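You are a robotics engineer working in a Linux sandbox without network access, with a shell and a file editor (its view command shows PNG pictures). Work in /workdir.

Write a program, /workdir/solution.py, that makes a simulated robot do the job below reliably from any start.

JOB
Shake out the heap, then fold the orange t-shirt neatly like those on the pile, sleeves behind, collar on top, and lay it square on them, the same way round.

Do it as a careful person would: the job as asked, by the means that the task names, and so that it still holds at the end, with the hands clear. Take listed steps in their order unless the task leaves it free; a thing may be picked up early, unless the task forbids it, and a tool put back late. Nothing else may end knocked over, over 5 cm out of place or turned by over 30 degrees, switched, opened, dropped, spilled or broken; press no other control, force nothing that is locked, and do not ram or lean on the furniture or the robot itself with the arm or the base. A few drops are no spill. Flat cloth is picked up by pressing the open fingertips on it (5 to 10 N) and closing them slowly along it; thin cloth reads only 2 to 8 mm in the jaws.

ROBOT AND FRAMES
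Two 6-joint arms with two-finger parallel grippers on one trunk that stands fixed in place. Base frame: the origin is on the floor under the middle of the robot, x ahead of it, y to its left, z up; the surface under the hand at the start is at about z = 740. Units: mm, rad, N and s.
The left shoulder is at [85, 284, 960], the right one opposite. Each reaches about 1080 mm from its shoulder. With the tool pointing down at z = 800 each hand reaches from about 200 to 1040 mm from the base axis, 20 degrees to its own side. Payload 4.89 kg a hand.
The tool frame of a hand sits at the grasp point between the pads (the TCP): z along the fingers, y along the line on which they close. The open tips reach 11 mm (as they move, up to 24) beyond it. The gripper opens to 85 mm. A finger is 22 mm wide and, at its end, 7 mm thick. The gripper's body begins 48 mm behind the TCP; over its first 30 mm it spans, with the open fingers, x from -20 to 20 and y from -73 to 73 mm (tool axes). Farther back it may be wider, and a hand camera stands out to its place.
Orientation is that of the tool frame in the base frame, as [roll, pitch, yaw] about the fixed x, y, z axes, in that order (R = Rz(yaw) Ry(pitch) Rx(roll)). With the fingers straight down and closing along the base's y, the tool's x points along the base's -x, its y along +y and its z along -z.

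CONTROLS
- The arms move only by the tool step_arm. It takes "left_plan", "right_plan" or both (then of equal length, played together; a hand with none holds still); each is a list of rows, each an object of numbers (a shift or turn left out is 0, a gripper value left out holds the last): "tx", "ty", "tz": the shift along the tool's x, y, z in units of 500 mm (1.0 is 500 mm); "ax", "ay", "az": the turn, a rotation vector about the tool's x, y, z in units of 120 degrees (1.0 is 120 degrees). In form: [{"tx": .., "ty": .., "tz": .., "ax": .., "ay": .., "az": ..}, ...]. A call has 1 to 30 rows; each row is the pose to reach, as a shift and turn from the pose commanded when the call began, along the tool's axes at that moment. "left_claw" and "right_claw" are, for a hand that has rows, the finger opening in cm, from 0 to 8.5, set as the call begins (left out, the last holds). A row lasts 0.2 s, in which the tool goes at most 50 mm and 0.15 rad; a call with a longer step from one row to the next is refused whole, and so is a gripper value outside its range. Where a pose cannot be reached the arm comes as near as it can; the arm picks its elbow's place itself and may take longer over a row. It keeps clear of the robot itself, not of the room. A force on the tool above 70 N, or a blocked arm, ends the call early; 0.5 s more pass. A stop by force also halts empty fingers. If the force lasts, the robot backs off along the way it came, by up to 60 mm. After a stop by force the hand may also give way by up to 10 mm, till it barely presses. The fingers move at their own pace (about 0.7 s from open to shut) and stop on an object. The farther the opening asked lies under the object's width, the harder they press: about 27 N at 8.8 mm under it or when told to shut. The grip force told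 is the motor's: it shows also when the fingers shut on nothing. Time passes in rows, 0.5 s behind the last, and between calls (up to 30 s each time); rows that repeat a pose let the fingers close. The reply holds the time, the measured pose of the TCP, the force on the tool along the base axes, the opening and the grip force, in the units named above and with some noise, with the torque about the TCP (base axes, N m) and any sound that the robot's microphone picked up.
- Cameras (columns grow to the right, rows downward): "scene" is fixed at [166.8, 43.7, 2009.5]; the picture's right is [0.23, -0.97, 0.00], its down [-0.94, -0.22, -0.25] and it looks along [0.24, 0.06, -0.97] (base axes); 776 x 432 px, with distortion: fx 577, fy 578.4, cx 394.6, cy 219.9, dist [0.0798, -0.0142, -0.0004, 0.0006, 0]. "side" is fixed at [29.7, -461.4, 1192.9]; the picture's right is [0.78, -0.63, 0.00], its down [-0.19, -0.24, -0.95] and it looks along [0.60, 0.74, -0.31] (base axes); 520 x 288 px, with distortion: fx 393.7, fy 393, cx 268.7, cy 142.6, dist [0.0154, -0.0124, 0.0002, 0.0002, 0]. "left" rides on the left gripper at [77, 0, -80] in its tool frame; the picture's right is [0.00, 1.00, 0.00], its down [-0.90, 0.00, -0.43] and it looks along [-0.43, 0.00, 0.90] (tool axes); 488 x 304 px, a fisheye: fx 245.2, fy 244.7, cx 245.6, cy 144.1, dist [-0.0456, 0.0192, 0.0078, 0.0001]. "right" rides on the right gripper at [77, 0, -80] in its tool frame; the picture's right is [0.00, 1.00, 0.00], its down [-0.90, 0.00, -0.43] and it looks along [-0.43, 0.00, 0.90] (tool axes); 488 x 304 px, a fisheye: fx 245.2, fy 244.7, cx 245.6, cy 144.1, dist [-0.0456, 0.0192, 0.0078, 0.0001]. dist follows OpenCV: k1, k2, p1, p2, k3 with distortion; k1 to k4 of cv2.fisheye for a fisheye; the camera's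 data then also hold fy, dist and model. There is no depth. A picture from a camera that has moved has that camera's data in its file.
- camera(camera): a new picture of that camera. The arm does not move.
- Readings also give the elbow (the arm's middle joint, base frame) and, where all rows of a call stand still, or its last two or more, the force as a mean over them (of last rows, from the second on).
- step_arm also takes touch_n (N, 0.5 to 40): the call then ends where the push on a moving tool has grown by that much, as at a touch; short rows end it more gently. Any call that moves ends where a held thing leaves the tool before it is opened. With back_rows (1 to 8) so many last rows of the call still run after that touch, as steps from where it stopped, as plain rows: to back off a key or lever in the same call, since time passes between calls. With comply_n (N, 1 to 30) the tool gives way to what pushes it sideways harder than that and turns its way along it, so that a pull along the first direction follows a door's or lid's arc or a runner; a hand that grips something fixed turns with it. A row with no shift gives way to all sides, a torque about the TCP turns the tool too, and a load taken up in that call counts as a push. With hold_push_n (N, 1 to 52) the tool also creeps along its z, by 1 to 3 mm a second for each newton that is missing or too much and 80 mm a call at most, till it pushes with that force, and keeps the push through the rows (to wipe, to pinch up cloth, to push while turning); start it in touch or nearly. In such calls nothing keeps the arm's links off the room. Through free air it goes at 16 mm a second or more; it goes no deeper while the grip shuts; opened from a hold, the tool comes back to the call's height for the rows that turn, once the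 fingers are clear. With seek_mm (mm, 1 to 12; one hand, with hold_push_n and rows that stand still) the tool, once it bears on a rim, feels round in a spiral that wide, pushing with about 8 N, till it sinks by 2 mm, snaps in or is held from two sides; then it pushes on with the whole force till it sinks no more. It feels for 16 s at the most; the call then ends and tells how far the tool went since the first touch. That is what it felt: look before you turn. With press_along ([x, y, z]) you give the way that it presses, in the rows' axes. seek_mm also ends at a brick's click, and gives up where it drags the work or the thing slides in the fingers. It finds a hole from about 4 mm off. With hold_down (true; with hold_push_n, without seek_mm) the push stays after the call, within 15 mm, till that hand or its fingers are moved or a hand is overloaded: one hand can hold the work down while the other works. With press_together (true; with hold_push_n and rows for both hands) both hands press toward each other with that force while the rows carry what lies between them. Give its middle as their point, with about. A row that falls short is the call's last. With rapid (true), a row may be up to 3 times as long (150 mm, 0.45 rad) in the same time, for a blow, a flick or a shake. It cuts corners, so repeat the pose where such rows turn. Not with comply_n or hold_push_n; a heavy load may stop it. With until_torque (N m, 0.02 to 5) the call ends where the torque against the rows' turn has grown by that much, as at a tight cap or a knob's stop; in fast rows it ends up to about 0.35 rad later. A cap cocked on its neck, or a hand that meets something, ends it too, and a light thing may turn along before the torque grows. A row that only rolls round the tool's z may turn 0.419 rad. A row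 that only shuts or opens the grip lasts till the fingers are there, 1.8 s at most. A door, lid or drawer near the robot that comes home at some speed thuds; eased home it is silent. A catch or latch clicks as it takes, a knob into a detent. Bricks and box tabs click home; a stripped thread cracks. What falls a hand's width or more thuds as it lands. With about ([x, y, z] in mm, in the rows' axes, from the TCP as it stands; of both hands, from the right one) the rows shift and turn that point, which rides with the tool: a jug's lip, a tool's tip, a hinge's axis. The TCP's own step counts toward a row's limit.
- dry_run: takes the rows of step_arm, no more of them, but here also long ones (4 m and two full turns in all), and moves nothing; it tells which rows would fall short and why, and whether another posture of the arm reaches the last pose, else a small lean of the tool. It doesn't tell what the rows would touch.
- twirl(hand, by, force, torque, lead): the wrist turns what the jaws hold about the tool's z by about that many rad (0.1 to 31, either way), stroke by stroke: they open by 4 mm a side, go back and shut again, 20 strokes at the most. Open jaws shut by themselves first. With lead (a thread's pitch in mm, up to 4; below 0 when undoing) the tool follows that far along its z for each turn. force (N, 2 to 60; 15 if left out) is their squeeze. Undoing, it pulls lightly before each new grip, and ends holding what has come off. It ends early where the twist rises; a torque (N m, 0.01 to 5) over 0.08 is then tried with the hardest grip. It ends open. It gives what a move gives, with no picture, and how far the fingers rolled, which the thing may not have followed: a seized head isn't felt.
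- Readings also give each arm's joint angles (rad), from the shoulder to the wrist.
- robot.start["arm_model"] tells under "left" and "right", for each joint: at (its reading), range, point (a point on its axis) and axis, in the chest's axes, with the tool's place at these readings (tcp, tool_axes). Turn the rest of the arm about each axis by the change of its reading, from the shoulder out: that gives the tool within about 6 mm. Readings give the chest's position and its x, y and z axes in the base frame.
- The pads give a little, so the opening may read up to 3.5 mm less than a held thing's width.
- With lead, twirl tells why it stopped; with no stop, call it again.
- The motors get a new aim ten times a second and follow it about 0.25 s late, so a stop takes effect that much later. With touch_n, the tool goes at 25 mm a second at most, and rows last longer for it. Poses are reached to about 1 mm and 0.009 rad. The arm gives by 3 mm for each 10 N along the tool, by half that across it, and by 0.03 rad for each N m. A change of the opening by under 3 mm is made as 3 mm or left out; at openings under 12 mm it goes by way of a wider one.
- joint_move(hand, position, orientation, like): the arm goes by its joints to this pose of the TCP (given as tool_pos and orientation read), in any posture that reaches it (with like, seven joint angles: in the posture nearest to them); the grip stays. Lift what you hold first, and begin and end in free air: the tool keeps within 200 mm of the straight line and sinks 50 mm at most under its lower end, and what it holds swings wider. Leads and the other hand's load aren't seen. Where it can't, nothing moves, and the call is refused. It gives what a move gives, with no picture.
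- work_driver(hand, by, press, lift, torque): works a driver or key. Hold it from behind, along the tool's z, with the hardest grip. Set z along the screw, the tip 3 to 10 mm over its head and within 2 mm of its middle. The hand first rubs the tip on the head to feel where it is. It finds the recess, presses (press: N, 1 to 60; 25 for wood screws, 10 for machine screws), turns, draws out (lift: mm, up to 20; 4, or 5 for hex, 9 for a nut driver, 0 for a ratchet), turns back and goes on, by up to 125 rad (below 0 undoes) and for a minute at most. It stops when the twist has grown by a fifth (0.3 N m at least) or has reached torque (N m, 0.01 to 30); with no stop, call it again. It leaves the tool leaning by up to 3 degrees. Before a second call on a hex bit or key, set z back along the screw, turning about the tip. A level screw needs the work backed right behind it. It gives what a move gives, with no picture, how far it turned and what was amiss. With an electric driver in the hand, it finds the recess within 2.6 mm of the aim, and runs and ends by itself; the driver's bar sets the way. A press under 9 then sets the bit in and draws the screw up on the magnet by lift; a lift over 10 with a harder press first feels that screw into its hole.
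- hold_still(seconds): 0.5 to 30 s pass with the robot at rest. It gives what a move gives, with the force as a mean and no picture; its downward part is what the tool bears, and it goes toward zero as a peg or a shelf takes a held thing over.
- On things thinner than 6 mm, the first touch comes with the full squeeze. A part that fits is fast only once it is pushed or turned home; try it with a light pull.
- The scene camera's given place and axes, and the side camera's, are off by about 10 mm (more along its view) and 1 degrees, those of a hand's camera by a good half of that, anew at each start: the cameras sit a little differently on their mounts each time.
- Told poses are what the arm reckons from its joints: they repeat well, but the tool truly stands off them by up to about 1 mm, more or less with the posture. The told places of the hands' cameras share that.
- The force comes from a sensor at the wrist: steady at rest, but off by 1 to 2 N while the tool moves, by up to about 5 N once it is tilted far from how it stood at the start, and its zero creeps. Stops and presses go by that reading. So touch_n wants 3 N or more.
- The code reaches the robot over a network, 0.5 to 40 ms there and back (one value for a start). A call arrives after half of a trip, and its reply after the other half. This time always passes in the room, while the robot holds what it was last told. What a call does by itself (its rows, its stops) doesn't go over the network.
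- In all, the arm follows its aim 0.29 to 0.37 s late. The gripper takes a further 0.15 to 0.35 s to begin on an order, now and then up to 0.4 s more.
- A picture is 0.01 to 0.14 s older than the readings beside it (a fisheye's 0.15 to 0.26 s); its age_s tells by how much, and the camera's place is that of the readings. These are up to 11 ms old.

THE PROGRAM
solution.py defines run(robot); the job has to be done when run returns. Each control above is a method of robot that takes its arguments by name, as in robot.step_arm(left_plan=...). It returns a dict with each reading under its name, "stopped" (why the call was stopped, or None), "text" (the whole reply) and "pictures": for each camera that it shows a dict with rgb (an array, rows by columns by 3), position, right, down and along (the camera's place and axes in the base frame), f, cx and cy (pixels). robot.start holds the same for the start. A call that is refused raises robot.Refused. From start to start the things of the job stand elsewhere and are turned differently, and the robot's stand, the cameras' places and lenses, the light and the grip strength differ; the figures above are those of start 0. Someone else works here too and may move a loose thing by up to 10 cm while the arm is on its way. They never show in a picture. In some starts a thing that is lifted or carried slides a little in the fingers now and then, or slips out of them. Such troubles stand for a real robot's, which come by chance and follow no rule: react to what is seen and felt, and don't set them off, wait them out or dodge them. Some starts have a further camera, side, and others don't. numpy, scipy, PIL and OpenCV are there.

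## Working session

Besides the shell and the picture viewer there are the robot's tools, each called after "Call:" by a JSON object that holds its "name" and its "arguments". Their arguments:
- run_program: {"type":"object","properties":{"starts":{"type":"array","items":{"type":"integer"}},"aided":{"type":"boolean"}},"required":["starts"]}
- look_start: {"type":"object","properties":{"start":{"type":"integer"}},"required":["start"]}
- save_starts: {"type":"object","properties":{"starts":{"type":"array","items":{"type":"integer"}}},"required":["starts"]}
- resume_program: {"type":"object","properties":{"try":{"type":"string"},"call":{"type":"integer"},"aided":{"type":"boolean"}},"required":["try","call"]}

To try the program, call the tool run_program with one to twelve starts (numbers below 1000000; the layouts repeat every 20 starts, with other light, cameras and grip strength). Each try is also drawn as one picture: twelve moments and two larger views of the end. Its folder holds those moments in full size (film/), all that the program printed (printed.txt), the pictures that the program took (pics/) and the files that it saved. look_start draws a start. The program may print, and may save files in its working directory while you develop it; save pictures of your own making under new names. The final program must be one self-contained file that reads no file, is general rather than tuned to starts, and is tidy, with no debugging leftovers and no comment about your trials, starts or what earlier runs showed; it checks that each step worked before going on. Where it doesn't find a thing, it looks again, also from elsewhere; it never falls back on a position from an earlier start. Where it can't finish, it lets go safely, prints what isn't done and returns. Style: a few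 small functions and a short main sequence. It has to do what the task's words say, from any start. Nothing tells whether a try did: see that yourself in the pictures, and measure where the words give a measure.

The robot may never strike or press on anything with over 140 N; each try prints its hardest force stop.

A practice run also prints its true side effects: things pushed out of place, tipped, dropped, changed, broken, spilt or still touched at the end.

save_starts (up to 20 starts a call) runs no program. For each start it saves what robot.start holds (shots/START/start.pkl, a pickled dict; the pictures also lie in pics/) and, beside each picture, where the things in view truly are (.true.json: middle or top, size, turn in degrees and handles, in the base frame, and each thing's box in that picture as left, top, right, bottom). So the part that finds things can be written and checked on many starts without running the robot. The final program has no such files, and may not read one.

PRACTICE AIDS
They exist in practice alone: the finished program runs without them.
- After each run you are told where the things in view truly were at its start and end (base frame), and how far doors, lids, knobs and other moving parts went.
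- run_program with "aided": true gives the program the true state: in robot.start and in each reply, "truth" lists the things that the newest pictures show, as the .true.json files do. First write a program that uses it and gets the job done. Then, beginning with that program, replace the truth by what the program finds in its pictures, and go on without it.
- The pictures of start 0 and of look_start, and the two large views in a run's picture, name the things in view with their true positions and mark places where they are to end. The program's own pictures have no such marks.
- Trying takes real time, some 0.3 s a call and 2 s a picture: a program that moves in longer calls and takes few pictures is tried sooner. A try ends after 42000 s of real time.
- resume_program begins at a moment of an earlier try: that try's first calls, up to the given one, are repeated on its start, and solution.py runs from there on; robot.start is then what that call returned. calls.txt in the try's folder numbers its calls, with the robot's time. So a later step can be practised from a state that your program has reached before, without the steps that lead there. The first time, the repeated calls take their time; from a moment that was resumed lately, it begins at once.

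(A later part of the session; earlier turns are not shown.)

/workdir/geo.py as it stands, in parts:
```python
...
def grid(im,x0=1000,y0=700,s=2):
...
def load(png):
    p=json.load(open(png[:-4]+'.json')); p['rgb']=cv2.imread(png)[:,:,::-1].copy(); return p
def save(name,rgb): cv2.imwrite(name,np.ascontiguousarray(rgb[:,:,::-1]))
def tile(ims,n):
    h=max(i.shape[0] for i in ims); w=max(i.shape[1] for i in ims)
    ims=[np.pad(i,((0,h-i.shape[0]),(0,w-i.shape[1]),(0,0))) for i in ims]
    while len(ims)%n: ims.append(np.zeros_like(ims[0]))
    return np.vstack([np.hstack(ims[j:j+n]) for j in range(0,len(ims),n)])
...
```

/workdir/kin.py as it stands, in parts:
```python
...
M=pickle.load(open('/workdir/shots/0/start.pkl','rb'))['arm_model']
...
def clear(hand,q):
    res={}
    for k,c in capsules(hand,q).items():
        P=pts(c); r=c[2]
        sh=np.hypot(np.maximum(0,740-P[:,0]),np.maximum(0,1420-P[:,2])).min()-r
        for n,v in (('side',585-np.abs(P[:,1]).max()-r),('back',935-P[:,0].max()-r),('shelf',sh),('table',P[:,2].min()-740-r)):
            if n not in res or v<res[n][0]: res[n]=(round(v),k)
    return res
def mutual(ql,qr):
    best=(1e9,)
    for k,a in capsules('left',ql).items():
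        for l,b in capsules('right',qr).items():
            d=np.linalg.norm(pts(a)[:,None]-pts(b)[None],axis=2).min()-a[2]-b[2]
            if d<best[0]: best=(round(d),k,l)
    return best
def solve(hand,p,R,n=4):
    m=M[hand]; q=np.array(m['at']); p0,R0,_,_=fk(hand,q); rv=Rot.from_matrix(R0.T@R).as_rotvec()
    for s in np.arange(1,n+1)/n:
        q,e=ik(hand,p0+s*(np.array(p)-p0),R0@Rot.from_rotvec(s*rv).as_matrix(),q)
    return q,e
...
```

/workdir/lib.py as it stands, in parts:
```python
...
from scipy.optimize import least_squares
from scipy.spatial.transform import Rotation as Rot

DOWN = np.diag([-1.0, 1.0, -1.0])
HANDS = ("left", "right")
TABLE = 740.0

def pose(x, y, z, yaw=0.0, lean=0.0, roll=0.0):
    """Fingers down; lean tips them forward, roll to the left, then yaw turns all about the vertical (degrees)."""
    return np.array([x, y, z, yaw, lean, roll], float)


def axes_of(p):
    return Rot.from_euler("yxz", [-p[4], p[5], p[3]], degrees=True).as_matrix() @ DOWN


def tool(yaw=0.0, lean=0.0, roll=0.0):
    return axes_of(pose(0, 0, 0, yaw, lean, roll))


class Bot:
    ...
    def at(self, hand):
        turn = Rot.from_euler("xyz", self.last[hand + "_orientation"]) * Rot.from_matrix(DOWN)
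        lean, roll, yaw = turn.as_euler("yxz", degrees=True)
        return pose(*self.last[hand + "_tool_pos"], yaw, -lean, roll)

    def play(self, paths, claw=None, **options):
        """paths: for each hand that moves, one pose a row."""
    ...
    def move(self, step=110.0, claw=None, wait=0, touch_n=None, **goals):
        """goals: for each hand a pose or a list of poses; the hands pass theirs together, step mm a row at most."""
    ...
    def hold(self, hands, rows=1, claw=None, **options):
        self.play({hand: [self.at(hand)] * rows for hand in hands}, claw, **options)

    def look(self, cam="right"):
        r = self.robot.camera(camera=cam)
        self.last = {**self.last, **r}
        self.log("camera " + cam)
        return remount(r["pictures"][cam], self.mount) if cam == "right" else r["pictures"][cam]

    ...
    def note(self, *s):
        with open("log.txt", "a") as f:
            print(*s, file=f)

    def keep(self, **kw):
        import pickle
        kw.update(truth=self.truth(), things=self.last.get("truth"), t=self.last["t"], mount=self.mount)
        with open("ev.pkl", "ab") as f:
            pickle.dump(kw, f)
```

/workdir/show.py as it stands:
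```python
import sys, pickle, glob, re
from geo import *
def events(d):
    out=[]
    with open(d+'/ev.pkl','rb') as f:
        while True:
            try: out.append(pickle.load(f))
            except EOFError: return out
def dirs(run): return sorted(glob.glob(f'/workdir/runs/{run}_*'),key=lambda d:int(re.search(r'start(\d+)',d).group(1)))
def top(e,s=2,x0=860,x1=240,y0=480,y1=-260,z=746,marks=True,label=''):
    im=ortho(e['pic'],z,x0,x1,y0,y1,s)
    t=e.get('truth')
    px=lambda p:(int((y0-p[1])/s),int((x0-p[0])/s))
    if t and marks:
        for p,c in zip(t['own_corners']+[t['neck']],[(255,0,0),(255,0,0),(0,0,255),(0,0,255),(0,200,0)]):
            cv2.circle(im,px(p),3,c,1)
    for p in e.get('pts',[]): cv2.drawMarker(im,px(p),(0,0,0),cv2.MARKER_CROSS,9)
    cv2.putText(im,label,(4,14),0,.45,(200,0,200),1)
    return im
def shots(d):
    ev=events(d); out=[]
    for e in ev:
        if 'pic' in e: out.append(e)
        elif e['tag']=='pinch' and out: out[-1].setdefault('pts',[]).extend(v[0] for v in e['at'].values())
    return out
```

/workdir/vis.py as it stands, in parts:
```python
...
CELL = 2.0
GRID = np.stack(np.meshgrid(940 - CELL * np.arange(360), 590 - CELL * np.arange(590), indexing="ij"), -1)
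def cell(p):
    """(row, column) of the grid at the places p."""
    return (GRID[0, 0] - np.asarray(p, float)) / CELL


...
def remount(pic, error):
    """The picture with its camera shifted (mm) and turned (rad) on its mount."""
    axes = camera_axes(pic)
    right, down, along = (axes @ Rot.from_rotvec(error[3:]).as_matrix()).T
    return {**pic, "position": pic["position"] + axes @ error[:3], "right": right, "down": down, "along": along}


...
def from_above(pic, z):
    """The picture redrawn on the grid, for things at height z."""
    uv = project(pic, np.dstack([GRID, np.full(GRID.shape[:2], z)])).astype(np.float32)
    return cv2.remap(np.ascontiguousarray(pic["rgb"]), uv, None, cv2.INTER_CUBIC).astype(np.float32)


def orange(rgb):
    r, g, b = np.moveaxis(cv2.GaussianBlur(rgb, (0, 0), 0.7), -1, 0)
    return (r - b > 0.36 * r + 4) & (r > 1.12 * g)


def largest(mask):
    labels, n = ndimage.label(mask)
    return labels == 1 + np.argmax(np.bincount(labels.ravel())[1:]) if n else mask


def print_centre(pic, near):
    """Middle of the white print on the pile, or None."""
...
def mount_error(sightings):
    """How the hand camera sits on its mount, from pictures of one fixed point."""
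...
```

Call:
{"name": "run_program", "arguments": {"starts": [8,9,13,18]}}

```text
start 8: the program ran to its end; ended at 16 s after 18 calls; force stops 0; side effects: none; picture: runs/005_start8/film.png
truly, at the start (base frame, mm): orange t-shirt middle [499.0, 74.0, 770.0], its own corners (two of the hem, then the upper outer ends) [[420.0, 83.0, 742.0], [493.0, 44.0, 744.0], [500.0, -13.0, 741.0], [432.0, 154.0, 741.0]], the middle of its top edge [600.0, 64.0, 749.0], 17% lying open; folded orange t-shirt middle [421.0, -333.0, 800.0], turned -86.0 degrees; folded orange t-shirt middle [428.0, -335.0, 779.0], turned -85.0 degrees; folded orange t-shirt middle [433.0, -331.0, 758.0], turned -87.0 degrees; shirt board middle [426.0, -336.0, 744.0], turned -86.0 degrees
truly, at the end (base frame, mm): orange t-shirt middle [499.0, 74.0, 770.0], its own corners (two of the hem, then the upper outer ends) [[420.0, 83.0, 742.0], [493.0, 44.0, 744.0], [500.0, -13.0, 741.0], [432.0, 154.0, 741.0]], the middle of its top edge [600.0, 64.0, 749.0], 17% lying open; folded orange t-shirt middle [421.0, -333.0, 800.0], turned -86.0 degrees; folded orange t-shirt middle [428.0, -335.0, 779.0], turned -85.0 degrees; folded orange t-shirt middle [433.0, -331.0, 758.0], turned -87.0 degrees; shirt board middle [426.0, -336.0, 744.0], turned -86.0 degrees

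start 9: the program ran to its end; ended at 15 s after 18 calls; force stops 0; side effects: none; picture: runs/005_start9/film.png
truly, at the start (base frame, mm): orange t-shirt middle [497.0, 92.0, 772.0], its own corners (two of the hem, then the upper outer ends) [[444.0, 128.0, 741.0], [506.0, 85.0, 741.0], [535.0, -22.0, 741.0], [423.0, 53.0, 741.0]], the middle of its top edge [494.0, -27.0, 743.0], 18% lying open; folded orange t-shirt middle [530.0, -332.0, 800.0], turned -86.0 degrees; folded orange t-shirt middle [537.0, -335.0, 779.0], turned -85.0 degrees; folded orange t-shirt middle [542.0, -330.0, 758.0], turned -88.0 degrees; shirt board middle [535.0, -335.0, 744.0], turned -87.0 degrees
truly, at the end (base frame, mm): orange t-shirt middle [497.0, 92.0, 772.0], its own corners (two of the hem, then the upper outer ends) [[444.0, 128.0, 741.0], [506.0, 85.0, 741.0], [535.0, -22.0, 741.0], [423.0, 53.0, 741.0]], the middle of its top edge [494.0, -27.0, 743.0], 18% lying open; folded orange t-shirt middle [530.0, -332.0, 800.0], turned -86.0 degrees; folded orange t-shirt middle [537.0, -335.0, 779.0], turned -85.0 degrees; folded orange t-shirt middle [542.0, -330.0, 758.0], turned -88.0 degrees; shirt board middle [535.0, -335.0, 744.0], turned -87.0 degrees

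start 13: the program ran to its end; ended at 16 s after 18 calls; force stops 0; side effects: none; picture: runs/005_start13/film.png
truly, at the start (base frame, mm): orange t-shirt middle [508.0, 82.0, 770.0], its own corners (two of the hem, then the upper outer ends) [[553.0, 148.0, 742.0], [485.0, 101.0, 744.0], [431.0, 121.0, 741.0], [610.0, 104.0, 741.0]], the middle of its top edge [452.0, -3.0, 749.0], 17% lying open; folded orange t-shirt middle [452.0, -332.0, 800.0], turned -90.0 degrees; folded orange t-shirt middle [457.0, -337.0, 779.0], turned -89.0 degrees; folded orange t-shirt middle [459.0, -333.0, 758.0], turned -91.0 degrees; shirt board middle [456.0, -335.0, 744.0], turned -90.0 degrees
truly, at the end (base frame, mm): orange t-shirt middle [508.0, 82.0, 770.0], its own corners (two of the hem, then the upper outer ends) [[553.0, 148.0, 742.0], [485.0, 101.0, 744.0], [431.0, 121.0, 741.0], [610.0, 104.0, 741.0]], the middle of its top edge [452.0, -3.0, 749.0], 17% lying open; folded orange t-shirt middle [452.0, -332.0, 800.0], turned -90.0 degrees; folded orange t-shirt middle [457.0, -337.0, 779.0], turned -89.0 degrees; folded orange t-shirt middle [459.0, -333.0, 758.0], turned -91.0 degrees; shirt board middle [456.0, -335.0, 744.0], turned -90.0 degrees

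start 18: the program ran to its end; ended at 16 s after 18 calls; force stops 0; side effects: none; picture: runs/005_start18/film.png
truly, at the start (base frame, mm): orange t-shirt middle [490.0, 86.0, 772.0], its own corners (two of the hem, then the upper outer ends) [[426.0, 92.0, 741.0], [501.0, 84.0, 741.0], [577.0, 3.0, 741.0], [443.0, 16.0, 741.0]], the middle of its top edge [544.0, -20.0, 743.0], 18% lying open; folded orange t-shirt middle [490.0, -333.0, 800.0], turned -82.0 degrees; folded orange t-shirt middle [497.0, -333.0, 779.0], turned -81.0 degrees; folded orange t-shirt middle [502.0, -327.0, 758.0], turned -84.0 degrees; shirt board middle [495.0, -335.0, 744.0], turned -82.0 degrees
truly, at the end (base frame, mm): orange t-shirt middle [490.0, 86.0, 772.0], its own corners (two of the hem, then the upper outer ends) [[426.0, 92.0, 741.0], [501.0, 84.0, 741.0], [577.0, 3.0, 741.0], [443.0, 16.0, 741.0]], the middle of its top edge [544.0, -20.0, 743.0], 18% lying open; folded orange t-shirt middle [490.0, -333.0, 800.0], turned -82.0 degrees; folded orange t-shirt middle [497.0, -333.0, 779.0], turned -81.0 degrees; folded orange t-shirt middle [502.0, -327.0, 758.0], turned -84.0 degrees; shirt board middle [495.0, -335.0, 744.0], turned -82.0 degrees
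```

```bash
cd /workdir; cat > t_cal.py <<'EOF'
from show import *
exec(open('lib.py').read()+open('vis.py').read())
np.set_printoptions(precision=2,suppress=True,linewidth=150)
ims=[]
for d in dirs('005'):
    ev=events(d); st=int(re.search(r'start(\d+)',d).group(1))
    T={t['name']+str(t['centre'][2]):t for t in json.load(open(f'shots/{st}/pics/000_right.true.json'))['things']+json.load(open(f'shots/{st}/pics/000_scene.true.json'))['things']+json.load(open(f'shots/{st}/pics/000_side.true.json'))['things']}
    tp=T['folded orange t-shirt800.0']
    S=[(e['pic'],print_centre(e['pic'],np.array([470,-335,810.]))) for e in ev]
    print(d,[None if p is None else np.round(p[:2]).tolist() for _,p in S])
    S=[s for s in S if s[1] is not None]
    err,P,res=mount_error(S)
    a=np.radians(tp['yaw']+90); Rm=np.array([[np.cos(a),np.sin(a)],[-np.sin(a),np.cos(a)]])
    print('  err',err[:3],np.degrees(err[3:]),'tooth',P,'rel',Rm@(P[:2]-tp['centre'][:2]),'rms',np.std(res[:-6])*.4)
    for idx in ([0,2,3,5,6,7],[0,1,3,5,7],[0,2,4,5,8]):
        if len(S)==9:
            e2,P2,_=mount_error([S[i] for i in idx]); print('    ',idx,e2[:3],np.degrees(e2[3:]),P2)
    for k in (0,1):
        im=from_above(remount(ev[k]['pic'],err),TABLE if k==0 else 805).clip(0,255).astype(np.uint8)
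        if k==0: ims.append(grid(im,940,590,2))
import geo
geo.save('view/a.png',tile(ims,2))
EOF
python3 t_cal.py
```

```text
/workdir/runs/005_start8 [[405.0, -314.0], [410.0, -323.0], [409.0, -323.0], [406.0, -325.0], None, None, None, [412.0, -327.0], [409.0, -321.0]]
  err [-2.61 -0.68 -6.95] [ 0.22 -0.03 -0.7 ] tooth [ 406.63 -328.19  807.12] rel [-14.    5.8] rms 0.23838065024123398
/workdir/runs/005_start9 [[504.0, -321.0], [505.0, -327.0], [501.0, -325.0], [508.0, -336.0], None, [523.0, -332.0], [512.0, -314.0], [514.0, -317.0], [502.0, -315.0]]
  err [-3.81  4.35 -3.22] [-0.56  0.27  0.12] tooth [ 512.9  -328.63  805.76] rel [-16.83   4.56] rms 0.2977486257761988
/workdir/runs/005_start13 [[432.0, -314.0], [433.0, -331.0], [431.0, -328.0], [443.0, -330.0], None, None, None, [433.0, -315.0], [428.0, -315.0]]
  err [  5.01   1.9  -12.56] [-0.5   0.28  0.05] tooth [ 435.76 -324.16  803.09] rel [-16.24   7.84] rms 0.32971725768915394
/workdir/runs/005_start18 [[474.0, -318.0], [474.0, -331.0], [471.0, -329.0], [475.0, -328.0], None, [481.0, -323.0], [471.0, -322.0], [473.0, -325.0], [470.0, -323.0]]
  err [  1.26  -3.69 -11.16] [-0.49  0.18  0.12] tooth [ 472.74 -329.22  804.53] rel [-16.57   6.15] rms 0.2326825837119133
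```

View /workdir/view/a.png

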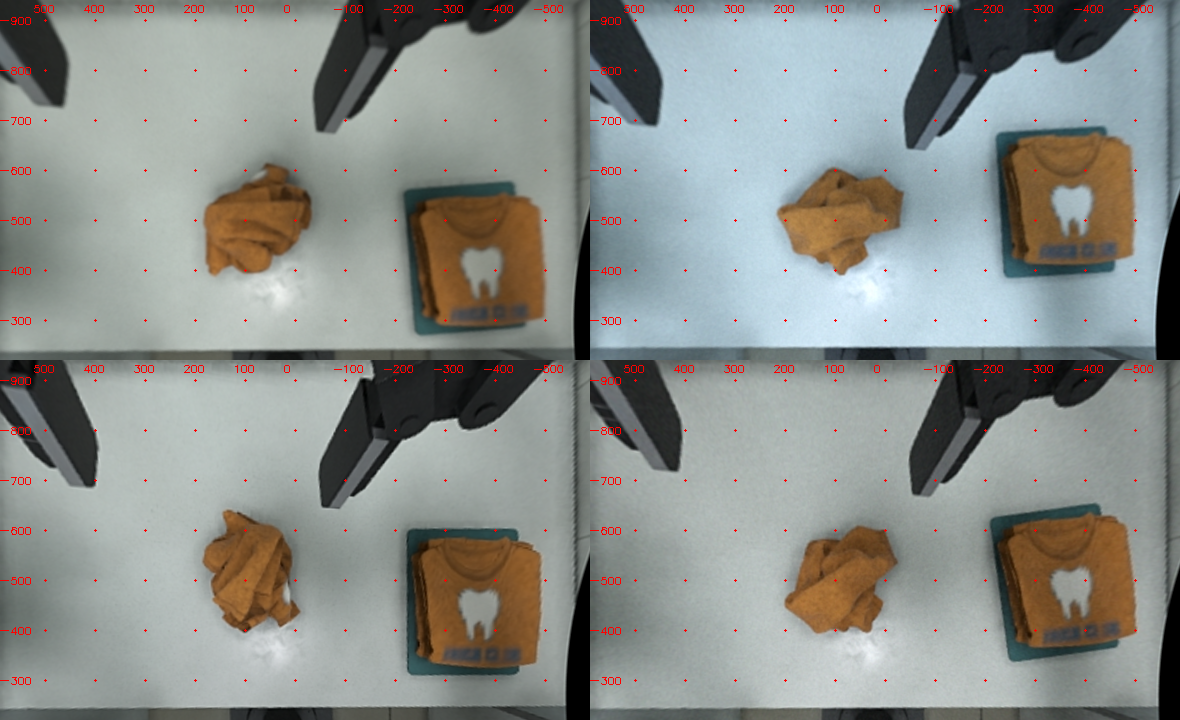

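```bash
cd /workdir
cat >> kin.py <<'EOF'
def ck(l=None,r=None,label=''):
    qs={};s=label
    for h,p in (('left',l),('right',r)):
        if p is None: continue
        p=list(p)+[0]*(6-len(p))
        q,e=solve(h,p[:3],tool(*p[3:])) if abs(p[3])<170 else solve(h,p[:3],tool(np.sign(p[3])*170,*p[4:])); qs[h]=q
        rg=np.array(M[h]['range']); bad=[i for i in range(7) if i!=2 and not rg[i,0]+.03<q[i]<rg[i,1]-.03]
        c=clear(h,q)
        s+=f" {h[0]}{np.round(p).astype(int).tolist()} el{q[3]:.2f}"+(f' ERR{e:.0f}' if e>1 else '')+(f' LIM{bad}' if bad else '')+''.join(f' {k}{v}' for k,v in c.items() if v[0]<45 and k!='table')
    if len(qs)==2: s+=f" mutual{mutual(qs['left'],qs['right'])}"
    print(s)
EOF
python3 -c "
from kin import *
for y in (-100,50,200):
  for phi in (-110,-90,90,110):
    e=np.array([np.sin(np.radians(phi)),np.cos(np.radians(phi))])*145
    ck([560+e[0],y+e[1],767,0],[560-e[0],y-e[1],767,0],f'{y} {phi}')
ck([480,350,1200],[640,90,1100]);ck([480,350,1200],[470,90,1130,0,-12])
"
cat >> vis.py <<'EOF'

# The flat shirt in its own axes: u across from the middle, v down from the top of the collar.
HALF_OUTLINE = (("collar", 0, 10), ("shoulder", 56, 0), ("shoulder", 66, 12), ("sleeve", 150, 45), ("sleeve", 270, 112), ("sleeve", 212, 203),
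                ("side", 170, 190), ("hem", 170, 460), ("", 0, 460))


def sample_outline():
    points, normals, parts = [], [], []
    for (part, *a), (_, *b) in zip(HALF_OUTLINE, HALF_OUTLINE[1:]):
        a, b = np.array(a, float), np.array(b, float)
        length = np.linalg.norm(b - a)
        count = max(1, round(length / 9))
        for s in (np.arange(count) + 0.5) / count:
            for side in (1, -1):
                points.append((a + s * (b - a)) * (side, 1))
                normals.append(np.array([(b - a)[1] * side, (a - b)[0]]) / length)
                parts.append(part + "+-"[side < 0])
    return np.array(points), np.array(normals), np.array(parts)


def rim(mask):
    """Points round the mask's edge and the outward normals there."""
    ring = max(cv2.findContours(mask.astype(np.uint8), cv2.RETR_EXTERNAL, cv2.CHAIN_APPROX_NONE)[0], key=len)[:, 0]
    points = ndimage.gaussian_filter1d(GRID[ring[:, 1], ring[:, 0]], 1.5, axis=0, mode="wrap")
    along = np.roll(points, -3, 0) - np.roll(points, 3, 0)
    normals = along[:, ::-1] * (1, -1) / (np.linalg.norm(along, axis=1, keepdims=True) + 1e-9)
    normals *= np.sign(np.sum(normals * (points - points.mean(0))))
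    return points + normals * CELL / 2, normals


def turned(angle):
    return np.array([[np.cos(angle), -np.sin(angle)], [np.sin(angle), np.cos(angle)]])


def heading(v):
    return np.arctan2(v[..., 1], v[..., 0])


class Outline:
    """The flat shirt's outline fitted to the edge of the cloth; matched tells which share of each part agrees."""
    points, normals, parts = sample_outline()

    def __init__(self, mask):
        self.edge, self.outward = rim(mask)
        self.tree = cKDTree(np.hstack([self.edge, 25 * self.outward]))
        upper = np.flatnonzero(self.points[:, 1] < 110)[::5]
        guesses = []
        for p, n in zip(self.edge[::7], self.outward[::7]):
            for k in upper:
                axes = turned(heading(n) - heading(self.normals[k]))
                guesses.append(np.vstack([axes.T, p - axes @ self.points[k]]))
        guesses = np.array(guesses)
        weight = np.where(self.points[:, 1] < 210, 1.0, 0.35)
        worth = self.agreement(guesses, 20)[0] @ weight
        fits = np.array([self.refine(g) for g in guesses[np.argsort(-worth)[:20]]])
        self.map = fits[np.argmax(self.agreement(fits, 10)[0] @ weight)]
        agrees = self.agreement(self.map, 13)[0]
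        self.matched = {part: agrees[self.parts == part].mean() for part in set(self.parts)}

    def agreement(self, maps, within):
        at = self.points @ maps[..., :2, :] + maps[..., 2:, :]
        gap, nearest = self.tree.query(np.concatenate([at, 25 * self.normals @ maps[..., :2, :]], -1), distance_upper_bound=3 * within)
        return np.exp(-(np.minimum(gap / within, 3)) ** 2), np.minimum(nearest, len(self.edge) - 1)

    def refine(self, guess):
        """Closest-point fit of a turn, a shift and a little strain."""
        rows = np.column_stack([self.points, np.ones(len(self.points))])
        for within in (25, 25, 20, 20, 15, 15, 12, 12):
            weight, nearest = self.agreement(guess, within)
            u, _, vt = np.linalg.svd(guess[:2])
            n = self.outward[nearest]
            lhs = np.vstack([(rows[:, :, None] * n[:, None, :]).reshape(-1, 6) * weight[:, None], np.diag([250, 250, 250, 250, 0.1, 0.1])])
            rhs = np.concatenate([np.sum(n * self.edge[nearest], 1) * weight, 250 * (u @ vt).ravel(), 0.1 * guess[2]])
            guess = np.linalg.lstsq(lhs, rhs, rcond=None)[0].reshape(3, 2)
        return guess

    def place(self, u, v):
        return np.array([u, v, 1.0]) @ self.map

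EOF
sed -i 's/^from scipy.spatial.transform/from scipy.spatial import cKDTree\nfrom scipy.spatial.transform/' lib.py
cat > t_fit.py <<'EOF'
from show import *
import geo,time
exec(open('lib.py').read()+open('vis.py').read())
def shirt(rgb):
    m=orange(rgb)&(GRID[...,1]>-225)
    return ndimage.binary_fill_holes(largest(m))
def draw(rgb,o,label,crop=(60,340,70,420)):
    im=rgb.clip(0,255).astype(np.uint8).copy()
    if o is not None:
        ag=o.agreement(o.map,13)[0]
        for p,a in zip(o.points,ag):
            r,c=cell(o.place(*p)); cv2.circle(im,(int(c),int(r)),1,(int(255*(1-a)),int(200*a),0),-1)
    im=im[crop[0]:crop[1],crop[2]:crop[3]].copy()
    for i,l in enumerate(label.split('\n')): cv2.putText(im,l,(3,12+12*i),0,.38,(160,0,160),1)
    return im
def ms(o): return ' '.join(f"{p[:2]}{o.matched[p+'+']*10:.0f}/{o.matched[p+'-']*10:.0f}" for p in ('collar','shoulder','sleeve','side','hem'))
if __name__=='__main__':
  ims=[]
  for d in dirs('004'):
    for e in shots(d):
        rgb=from_above(e['pic'],746); t=time.time(); o=Outline(shirt(rgb))
        if e['tag']=='diag': ims.append(draw(rgb,o,d[-7:]+'\n'+ms(o))); print(time.time()-t)
        elif min(o.matched['shoulder+'],o.matched['shoulder-'])>.4: print(d[-7:],e['tag'],ms(o))
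  geo.save('view/a.png',tile(ims,4))
EOF
python3 t_fit.py
```

```text
-100 -110 l[424, -150, 767, 0, 0, 0] el1.62 r[696, -50, 767, 0, 0, 0] el1.40 mutual(77, 'w3', 'fore')
-100 -90 l[415, -100, 767, 0, 0, 0] el1.77 r[705, -100, 767, 0, 0, 0] el1.46 mutual(93, 'w2', 'w2')
-100 90 l[705, -100, 767, 0, 0, 0] el0.99 r[415, -100, 767, 0, 0, 0] el2.23 mutual(111, 'w2', 'w3')
-100 110 l[696, -150, 767, 0, 0, 0] el0.85 r[424, -50, 767, 0, 0, 0] el2.11 mutual(91, 'w2', 'w2')
50 -110 l[424, 0, 767, 0, 0, 0] el2.00 r[696, 100, 767, 0, 0, 0] el1.03 mutual(89, 'w2', 'w2')
50 -90 l[415, 50, 767, 0, 0, 0] el2.13 r[705, 50, 767, 0, 0, 0] el1.14 mutual(106, 'w2', 'w2')
50 90 l[705, 50, 767, 0, 0, 0] el1.37 r[415, 50, 767, 0, 0, 0] el1.90 mutual(97, 'w2', 'w2')
50 110 l[696, 0, 767, 0, 0, 0] el1.29 r[424, 100, 767, 0, 0, 0] el1.76 mutual(86, 'fore', 'w3')
200 -110 l[424, 150, 767, 0, 0, 0] el2.30 r[696, 250, 767, 0, 0, 0] el0.13 mutual(95, 'w1', 'elbow')
200 -90 l[415, 200, 767, 0, 0, 0] el2.39 r[705, 200, 767, 0, 0, 0] el0.55 mutual(120, 'w2', 'w2')
200 90 l[705, 200, 767, 0, 0, 0] el1.60 r[415, 200, 767, 0, 0, 0] el1.48 mutual(88, 'w2', 'w3')
200 110 l[696, 150, 767, 0, 0, 0] el1.56 r[424, 250, 767, 0, 0, 0] el1.29 mutual(55, 'w2', 'w1')
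 l[480, 350, 1200, 0, 0, 0] el1.60 r[640, 90, 1100, 0, 0, 0] el0.73 mutual(193, 'grip', 'cam')
 l[480, 350, 1200, 0, 0, 0] el1.60 r[470, 90, 1130, 0, -12, 0] el1.01 mutual(131, 'grip', 'grip')
0.08416247367858887
_start1 line2 co8/4 sh8/7 sl4/5 si0/0 he0/0
0.12069487571716309
_start2 line2 co8/6 sh9/9 sl2/5 si0/0 he0/0
0.061582088470458984
0.1018366813659668
_start4 line0 co3/1 sh7/4 sl6/0 si0/0 he0/0
0.07599258422851562
0.1096651554107666
0.10982680320739746
0.12064576148986816
_start8 line1 co8/7 sh5/6 sl0/5 si0/0 he0/0
0.13201308250427246
_start9 line0 co6/8 sh4/8 sl0/7 si0/0 he0/0
_start9 line1 co2/0 sh5/6 sl1/6 si0/0 he0/0
0.11156630516052246
start10 line0 co2/0 sh7/4 sl7/0 si0/0 he0/0
0.10902857780456543
start11 line1 co4/9 sh8/7 sl4/1 si0/0 he0/0
0.10462403297424316
```

View /workdir/view/a.png

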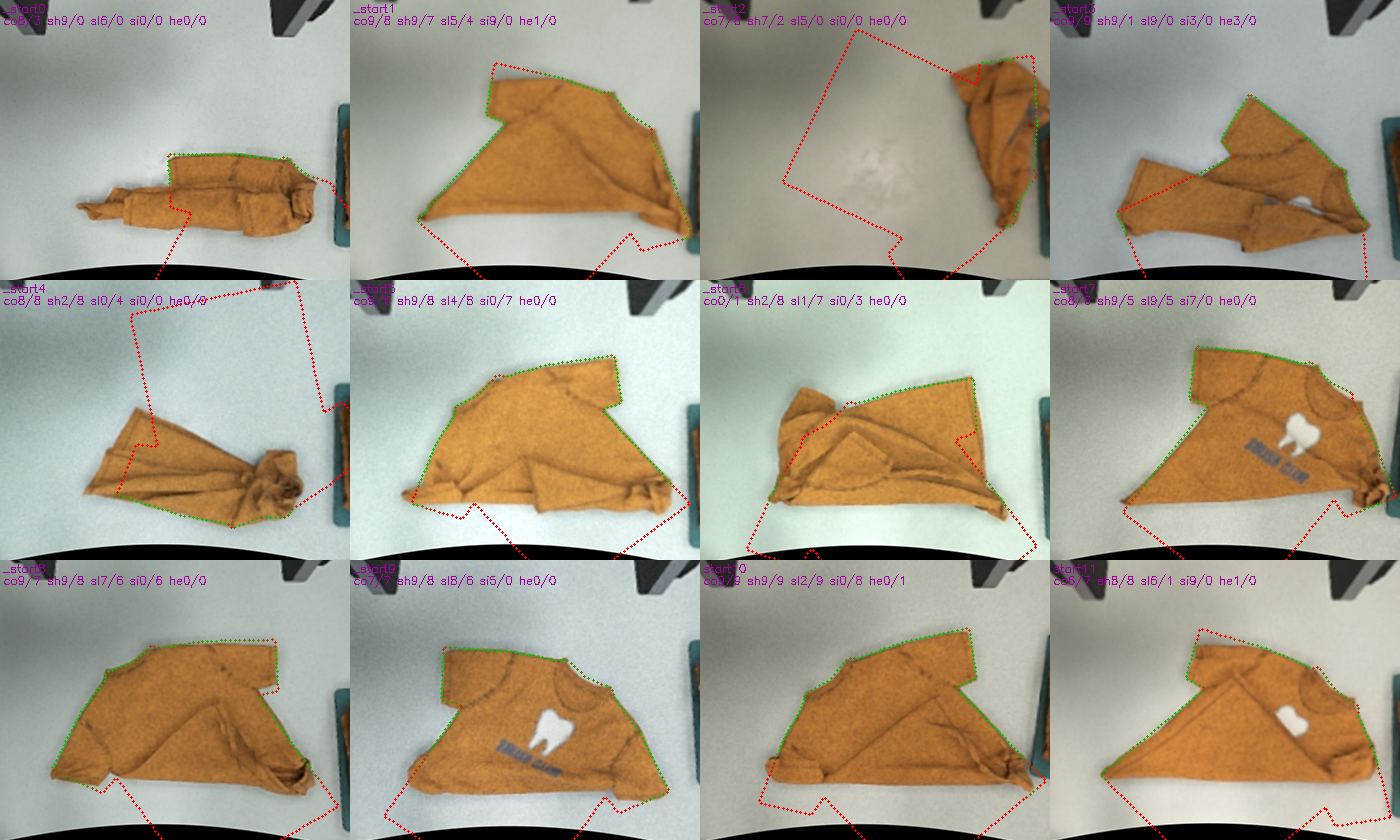

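```bash
cd /workdir; grep -h touch_n runs/004_*/log.txt | sed 's/.*| l/l/' | cut -c1-130 | head -12
python3 - <<'EOF'
s=open('lib.py').read()
s=s.replace('''lean tips them forward, roll to the left, then yaw turns all about the vertical (degrees).''','''yaw turns the hand, then lean tips the fingers forward and roll to the left (degrees).''')
s=s.replace('''Rot.from_euler("yxz", [-p[4], p[5], p[3]], degrees=True)''','''Rot.from_euler("zyx", [p[3], -p[4], p[5]], degrees=True)''')
s=s.replace('''        lean, roll, yaw = turn.as_euler("yxz", degrees=True)
        return pose(*self.last[hand + "_tool_pos"], yaw, -lean, roll)''','''        yaw, lean, roll = turn.as_euler("zyx", degrees=True)
        return pose(*self.last[hand + "_tool_pos"], nearest_turn(yaw, -45 * SIDE[hand], 360), -lean, roll)''')
s=s.replace('''HANDS = ("left", "right")''','''HANDS = ("left", "right")
SIDE = {"left": 1, "right": -1}''')
s=s.replace('''def axes_of''','''def nearest_turn(angle, to, period):
    return to + (angle - to + period / 2) % period - period / 2


def axes_of''')
open('lib.py','w').write(s)
EOF
cat > act.py <<'EOF'

# ---------------------------------------------------------------- looking round

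PARK = {"left": pose(480, 360, 1200), "right": pose(480, -300, 1150)}
MIDDLE = 90.0
PILE_TOP = TABLE + 66


class Lost(Exception):
    """The cloth is not, or no longer, in the fingers."""


def calibrate(bot):
    views = [pose(510, -275, 1140, 0, -15), pose(430, -295, 980), pose(470, -335, 1010, 70), pose(520, -260, 1090, 140),
             pose(560, -180, 1080, 70), pose(470, -335, 1030, 0), pose(470, -250, 1020, -80), pose(570, -235, 1190, -80, 0, 15), pose(400, -115, 1030, -30, 10), pose(470, 90, 1130, 0, -12)]
    sightings = []
    for view in views:
        bot.move(wait=1, claw=85, left=PARK["left"], right=view)
        pic = bot.look()
        spot = print_centre(pic, np.array([470, -335, PILE_TOP]))
        if spot is not None:
            sightings.append((pic, spot))
    bot.mount, spot, res = mount_error(sightings)
    bot.note("cal", len(sightings), np.round(bot.mount, 3), np.round(spot), np.std(res[:-6]) * .4)
    return spot


class View:
    """The bench from above, put together from two pictures of the right hand's camera."""

    def __init__(self, bot, z=TABLE + 5):
        pics = []
        for view in (pose(470, MIDDLE, 1130, 0, -12), pose(640, MIDDLE, 1100)):
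            bot.move(wait=1, claw=85, left=PARK["left"], right=view)
            pics.append(bot.look())
        self.pics = pics
        self.rgb = np.where(GRID[..., :1] < 570, from_above(pics[0], z), from_above(pics[1], z))
        self.cloth = orange(self.rgb) & (GRID[..., 1] > -232)
        self.mask = ndimage.binary_fill_holes(largest(self.cloth))
        self.points = GRID[self.mask]
        self.outline = Outline(self.mask)

    def printed(self):
        """Area of the print that shows, in square mm."""
        return (self.mask & ~self.cloth).sum() * CELL ** 2

    def tip(self, direction):
        """Where to pinch the cloth's farthest corner in that direction, and the way that corner points."""
        points = self.points[(self.points[:, 1] < 380) & (self.points[:, 0] < 830) & (self.points[:, 0] > 290)]
        reach = points @ direction
        end = points[reach > reach.max() - 3].mean(0)
        way = end - points[np.linalg.norm(points - end, axis=1) < 45].mean(0)
        way /= np.linalg.norm(way)
        return end - 20 * way, way

    def shows_shoulders(self):
        m = self.outline.matched
        one_flank = max(min(m["sleeve" + s], m["side" + s] + 0.05) for s in "+-") > 0.5
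        both_sleeves = min(m["sleeve+"], m["sleeve-"]) > 0.65
        return min(m["shoulder+"], m["shoulder-"]) > 0.45 and (one_flank or both_sleeves) and self.mask.sum() * CELL ** 2 > 65000

    def inside_edge(self, u, v, inset):
        """The point inset mm down the shirt from its upper edge near (u, v)."""
        o = self.outline
        line = np.array([o.place(u, v + k) for k in np.arange(-30, 60)])
        on = self.mask[tuple(np.round(cell(line)).astype(int).T)]
        return line[min(np.argmax(on) + inset, len(line) - 1)]


# ---------------------------------------------------------------- handling cloth

def check_grip(bot, hands):
    if any(bot.last[hand + "_grip_width"] < 1.0 for hand in hands):
        raise Lost


def carry(bot, **options):
    bot.move(**options)
    check_grip(bot, [hand for hand in HANDS if hand in options])


def pinch(bot, opening=45, **spots):
    """Presses the open fingertips on the cloth and closes them along it; spots: (x, y, yaw) for each hand."""
    bot.keep(tag="pinch", at={h: (np.array(v[:2]), v[2]) for h, v in spots.items()})
    idle = {hand: [PARK[hand]] * 2 for hand in HANDS if hand not in spots}
    if len(spots) == 1:
        bot.move(right=PARK["right"])
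    else:
        bot.move(right=pose(*spots["right"][:2], 1000, spots["right"][2] / 2))
    bot.move(claw=opening, **{hand: [pose(x, y, TABLE + 200, yaw), pose(x, y, TABLE + 90, yaw)] for hand, (x, y, yaw) in spots.items()})
    bot.move(step=25, **{hand: pose(x, y, TABLE + 27, yaw) for hand, (x, y, yaw) in spots.items()})
    bot.hold(spots, 2, hold_push_n=6)
    bot.hold(spots, 1, claw=0, hold_push_n=6)
    check_grip(bot, spots)


def let_go(bot, hands, opening=40):
    bot.hold(hands, 1, claw=opening)
    bot.move(**{hand: bot.at(hand) + (0, 0, 130, 0, 0, 0) for hand in hands})


def shake(bot, hands):
    bot.play({hand: [bot.at(hand) + (0, 0, dz, 0, 0, 0) for dz in (-100, -100, 25, 25, -100, -100, 25, 25, 0)] for hand in hands}, rapid=True)
    check_grip(bot, hands)


def abreast(x, y, z, span, turn=0.0, lean=0.0):
    """Poses of both hands, span mm apart round (x, y), on a line turned from the robot's y."""
    half = turned(np.radians(turn)) @ (0, span / 2)
    return {hand: pose(x + s * half[0], y + s * half[1], z, turn - 90 * s, lean) for hand, s in SIDE.items()}


def through(*stages):
    return {hand: [stage[hand] for stage in stages] for hand in stages[0]}


def raised(bot, hands, z):
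    return {hand: np.concatenate([bot.at(hand)[:2], [z], bot.at(hand)[3:]]) for hand in hands}


def across(hand, way, about):
    """Yaw at which the fingers close square to way."""
    return nearest_turn(np.degrees(heading(way)), np.clip(about, *sorted((-85 * SIDE[hand], 20 * SIDE[hand]))), 180)


# ---------------------------------------------------------------- shaking out

def hang_and_trail(bot):
    """The left hand shakes what it holds and lays it out to the right, the lowest corner first."""
    carry(bot, left=[raised(bot, ["left"], 950)["left"], pose(500, 365, 1330, -90)])
    shake(bot, ["left"])
    carry(bot, step=70, left=pose(500, -100, TABLE + 36, -90))
    let_go(bot, ["left"])


def lift_heap(bot, view):
    x, y = view.points.mean(0)
    bot.move(right=PARK["right"])
    bot.move(claw=35, left=[pose(x, y, TABLE + 250, -90), pose(x, y, TABLE + 130, -90)])
    bot.move(step=25, left=pose(x, y, TABLE + 66, -90))
    bot.hold(["left"], 1, claw=0)
    check_grip(bot, ["left"])
    hang_and_trail(bot)


def hang_by_corner(bot, view, direction):
    spot, way = view.tip(np.array(direction, float))
    pinch(bot, left=(*spot, across("left", way, -90)))
    hang_and_trail(bot)


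def spread_by_corners(bot, first, second):
    """Takes two corners, draws the cloth taut between them, shakes it and lays it towards the robot."""
    (left, left_way), (right, right_way) = sorted((first, second), key=lambda tip: -tip[0][1])
    turn = np.degrees(heading(left - right)) - 90
    pinch(bot, left=(*left, across("left", left_way, turn - 90)), right=(*right, across("right", right_way, turn + 90)))
    carry(bot, **through(raised(bot, HANDS, 900), abreast(600, 80, 1250, np.linalg.norm(left - right) - 10, lean=25)))
    carry(bot, step=20, touch_n=3.5, **abreast(600, 80, 1250, 570, lean=25))
    span = bot.at("left")[1] - bot.at("right")[1] - 15
    bot.note("stretched", span + 15)
    carry(bot, **abreast(600, 80, 1250, span, lean=25))
    shake(bot, HANDS)
    carry(bot, step=70, **through(abreast(760, 80, 1150, span, lean=35), abreast(370, 80, TABLE + 34, span)))
    let_go(bot, HANDS)


SHOULDER = 140


def lay_by_shoulders(bot, view):
    """Lays the shirt face down with its collar towards the robot, or gives it a quarter turn where the arms would have to cross."""
    o = view.outline
    spots = [view.inside_edge(u, 42, 15) for u in (SHOULDER, -SHOULDER)]
    down = o.map[1]
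    its_right = np.array([down[1], -down[0]]) * (1 if view.printed() > 500 else -1)
    spots.sort(key=lambda p: -p @ its_right)
    turn = nearest_turn(np.degrees(heading(its_right)) - 90, 0, 360)
    direct = abs(turn) < 108
    if not direct:
        spots.reverse()
        turn = nearest_turn(turn + 180, 0, 360)
    bot.note("shoulders", direct, turn, view.printed(), np.linalg.norm(spots[0] - spots[1]))
    pinch(bot, left=(*spots[0], turn - 90), right=(*spots[1], turn + 90))
    span = 2 * SHOULDER - 5
    lifted = raised(bot, HANDS, 900)
    if direct:
        carry(bot, **through(lifted, abreast(570, MIDDLE, 1080, span, turn / 2, 10), abreast(600, MIDDLE, 1290, span, lean=30)))
        shake(bot, HANDS)
        carry(bot, step=60, **through(abreast(800, MIDDLE, 1180, span, lean=40), abreast(385, MIDDLE, TABLE + 36, span), abreast(350, MIDDLE, TABLE + 28, span)))
    else:
        carry(bot, **through(lifted, abreast(540, 0, 1130, span, (turn - 85) / 2, 10), abreast(545, -130, 1110, span, -85, 10)))
        carry(bot, step=60, **abreast(560, 200, TABLE + 32, span, -85))
    let_go(bot, HANDS)
    return direct


def drop_safely(bot):
    """After a lost grip: lays down whatever a hand still holds, in the middle of the bench."""
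    holding = [hand for hand in HANDS if 1.0 <= bot.last[hand + "_grip_width"] < 30]
    bot.note("LOST, holding", holding)
    for hand in HANDS:
        if hand not in holding:
            bot.move(claw=85, **{hand: [raised(bot, [hand], max(950, bot.at(hand)[2]))[hand], PARK[hand]]})
    for hand in holding:
        yaw = -90 * SIDE[hand]
        bot.move(step=70, **{hand: [pose(500, 150 if hand == "left" else 0, 1250, yaw, 20), pose(520, 50, 1150, yaw), pose(520, 80, 850, yaw)]})
        let_go(bot, [hand])

EOF
cat > exp.py <<'EOF'

def ms(o): return ' '.join(f"{p[:2]}{o.matched[p+'+']*10:.0f}/{o.matched[p+'-']*10:.0f}" for p in ('collar','shoulder','sleeve','side','hem'))

def run(robot):
    bot = Bot(robot)
    calibrate(bot)
    last, laid = "start", 0
    for k in range(9):
        view = View(bot)
        bot.keep(tag=last, pics=view.pics)
        bot.note("VIEW", k, last, ms(view.outline), view.mask.sum() * 4, view.printed())
        if last == "laid" or k == 8:
            break
        try:
            if view.shows_shoulders():
                last = "laid" if lay_by_shoulders(bot, view) else "turned"
            elif last == "start":
                lift_heap(bot, view)
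                last = "heap"
            elif last in ("heap", "lost", "pair2", "turned"):
                hang_by_corner(bot, view, (0, 1) if last == "heap" else (1, 0))
                last = "line"
            elif last == "line":
                spread_by_corners(bot, view.tip(np.array([0, 1.])), view.tip(np.array([0, -1.])))
                last = "pair"
            else:
                low = view.tip(np.array([1., 0]))
                ends = [view.tip(np.array([-.4, s])) for s in (1, -1)]
                ends = sorted((e for e in ends if np.linalg.norm(e[0] - low[0]) > 200), key=lambda e: np.linalg.norm(e[0] - low[0]))
                if ends:
                    spread_by_corners(bot, low, ends[0])
                    last = "pair2"
                else:
                    hang_by_corner(bot, view, (1, 0))
                    last = "line"
        except Lost:
            drop_safely(bot)
            last = "lost"
EOF
cat lib.py vis.py act.py exp.py > solution.py
python3 -c "
from kin import *
exec(open('solution.py').read())
def c2(d,l=''): ck(d['left'],d['right'],l)
for v in [pose(510, -275, 1140, 0, -15), pose(430, -295, 980), pose(470, -335, 1010, 70), pose(520, -260, 1090, 140),pose(560, -180, 1080, 70), pose(470, -335, 1030, 0), pose(470, -250, 1020, -80), pose(570, -235, 1190, -80, 0, 15), pose(400, -115, 1030, -30, 10)]: ck(None,v)
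ck(pose(500,365,1355,-90))
for sp in (200,570): c2(abreast(600,80,1275,sp,lean=25)); c2(abreast(760,80,1150,sp,lean=35)); c2(abreast(370,80,774,sp))
sp=275
for t in (-54,54): c2(abreast(570,90,1080,sp,t,10))
c2(abreast(600,90,1315,sp,lean=30)); c2(abreast(800,90,1180,sp,lean=40)); c2(abreast(350,90,768,sp))
for t in (-80,-5): c2(abreast(540,0,1130,sp,t,10))
c2(abreast(545,-130,1110,sp,-85,10)); c2(abreast(560,200,772,sp,-85)); c2(abreast(560,200,940,sp,95))
"
```

```text
l [ 600.  304. 1128.] F[ 0.  -2.6 -0.2] w3.6 | r [ 601. -162. 1128.] F[-0.2  3.4 -0.5] w9.9
l [ 601.  340. 1130.] F[ 0.3 -2.5 -0.3] w2.8 | r [ 600. -199. 1130.] F[ 0.2  2.6 -0.9] w7.1
l [ 601.  335. 1129.] F[-0.1 -3.1 -0.2] w3.6 | r [ 600. -195. 1128.] F[0.2 3.4 0.5] w6.9
l [ 600.  336. 1130.] F[ 0.8 -2.5  0. ] w3.6 | r [ 600. -196. 1130.] F[-0.2  3.3 -0.3] w6.1
l [ 601.  321. 1128.] F[-0.5  0.1  0.2] w5.6 | r [ 601. -181. 1129.] F[ 0.4 -0.8 -0.3] w6.0
l [ 601.  308. 1127.] F[-0.5 -3.5 -1.1] w7.2 | r [ 601. -168. 1128.] F[-0.4  2.4  0. ] w4.8
l [ 600.  278. 1129.] F[-0.1 -2.3 -0.7] w4.0 | r [ 600. -137. 1129.] F[-0.5  2.6 -0.2] w10.4
l [ 600.  340. 1130.] F[ 0.8 -3.2  0.3] w3.6 | r [ 600. -199. 1130.] F[ 0.   3.  -0.4] w7.7
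l [ 600.  299. 1128.] F[-0.7 -2.8  0.1] w6.4 | r [ 600. -160. 1128.] F[-0.2  2.7 -0.1] w5.2
l [ 600.  343. 1130.] F[ 0.  -2.8 -0.1] w3.6 | r [ 601. -201. 1129.] F[-0.5  3.3 -0.6] w6.7
l [ 600.  338. 1130.] F[-0.1 -3.1 -0.3] w4.2 | r [ 601. -196. 1129.] F[-0.2  2.9 -0.7] w8.4
l [ 600.  325. 1129.] F[ 1.6 -3.4 -0.2] w4.8 | r [ 601. -182. 1129.] F[-0.1  3.  -0.1] w3.6
 r[510, -275, 1140, 0, -15, 0] el1.47
 r[430, -295, 980, 0, 0, 0] el2.19
 r[470, -335, 1010, 70, 0, 0] el2.08
 r[520, -260, 1090, 140, 0, 0] el1.75
 r[560, -180, 1080, 70, 0, 0] el1.60
 r[470, -335, 1030, 0, 0, 0] el2.03
 r[470, -250, 1020, -80, 0, 0] el2.00
 r[570, -235, 1190, -80, 0, 15] el1.43
 r[400, -115, 1030, -30, 10, 0] el2.05
 l[500, 365, 1355, -90, 0, 0] el1.02 side(34, 'w1')
 l[600, 180, 1275, -90, 25, 0] el1.39 r[600, -20, 1275, 90, 25, 0] el1.11 mutual(116, 'w3', 'w3')
 l[760, 180, 1150, -90, 35, 0] el1.45 r[760, -20, 1150, 90, 35, 0] el1.18 mutual(116, 'w3', 'w3')
 l[370, 180, 774, -90, 0, 0] el2.46 r[370, -20, 774, 90, 0, 0] el2.14 mutual(116, 'w3', 'w3')
 l[600, 365, 1275, -90, 25, 0] el1.52 side(32, 'w1') r[600, -205, 1275, 90, 25, 0] el1.42 mutual(324, 'elbow', 'elbow')
 l[760, 365, 1150, -90, 35, 0] el1.59 side(26, 'w1') r[760, -205, 1150, 90, 35, 0] el1.48 mutual(325, 'elbow', 'elbow')
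 l[370, 365, 774, -90, 0, 0] el2.67 r[370, -205, 774, 90, 0, 0] el2.50 mutual(331, 'elbow', 'elbow')
 l[681, 171, 1080, -144, 10, 0] el1.42 r[459, 9, 1080, 36, 10, 0] el1.63 mutual(126, 'w2', 'w3')
 l[459, 171, 1080, -36, 10, 0] el1.93 r[681, 9, 1080, 144, 10, 0] el1.09 mutual(156, 'w3', 'w2')
 l[600, 228, 1315, -90, 30, 0] el1.40 r[600, -48, 1315, 90, 30, 0] el1.13 mutual(191, 'w3', 'w3')
 l[800, 228, 1180, -90, 40, 0] el1.40 r[800, -48, 1180, 90, 40, 0] el1.12 mutual(191, 'w3', 'w3')
 l[350, 228, 768, -90, 0, 0] el2.58 r[350, -48, 768, 90, 0, 0] el2.24 mutual(191, 'w3', 'w3')
 l[675, 24, 1130, -170, 10, 0] el1.06 r[405, -24, 1130, 10, 10, 0] el1.67 mutual(99, 'w2', 'w3')
 l[552, 137, 1130, -95, 10, 0] el1.59 r[528, -137, 1130, 85, 10, 0] el1.65 mutual(191, 'w3', 'w3')
 l[682, -118, 1110, -175, 10, 0] el0.63 r[408, -142, 1110, 5, 10, 0] el1.91 mutual(107, 'w2', 'w3')
 l[697, 212, 772, -175, 0, 0] el1.64 r[423, 188, 772, 5, 0, 0] el1.50 mutual(75, 'w2', 'w2')
 l[423, 188, 940, 5, 0, 0] el2.17 r[697, 212, 940, 185, 0, 0] el0.00 LIM[3] mutual(99, 'w3', 'w2')
```

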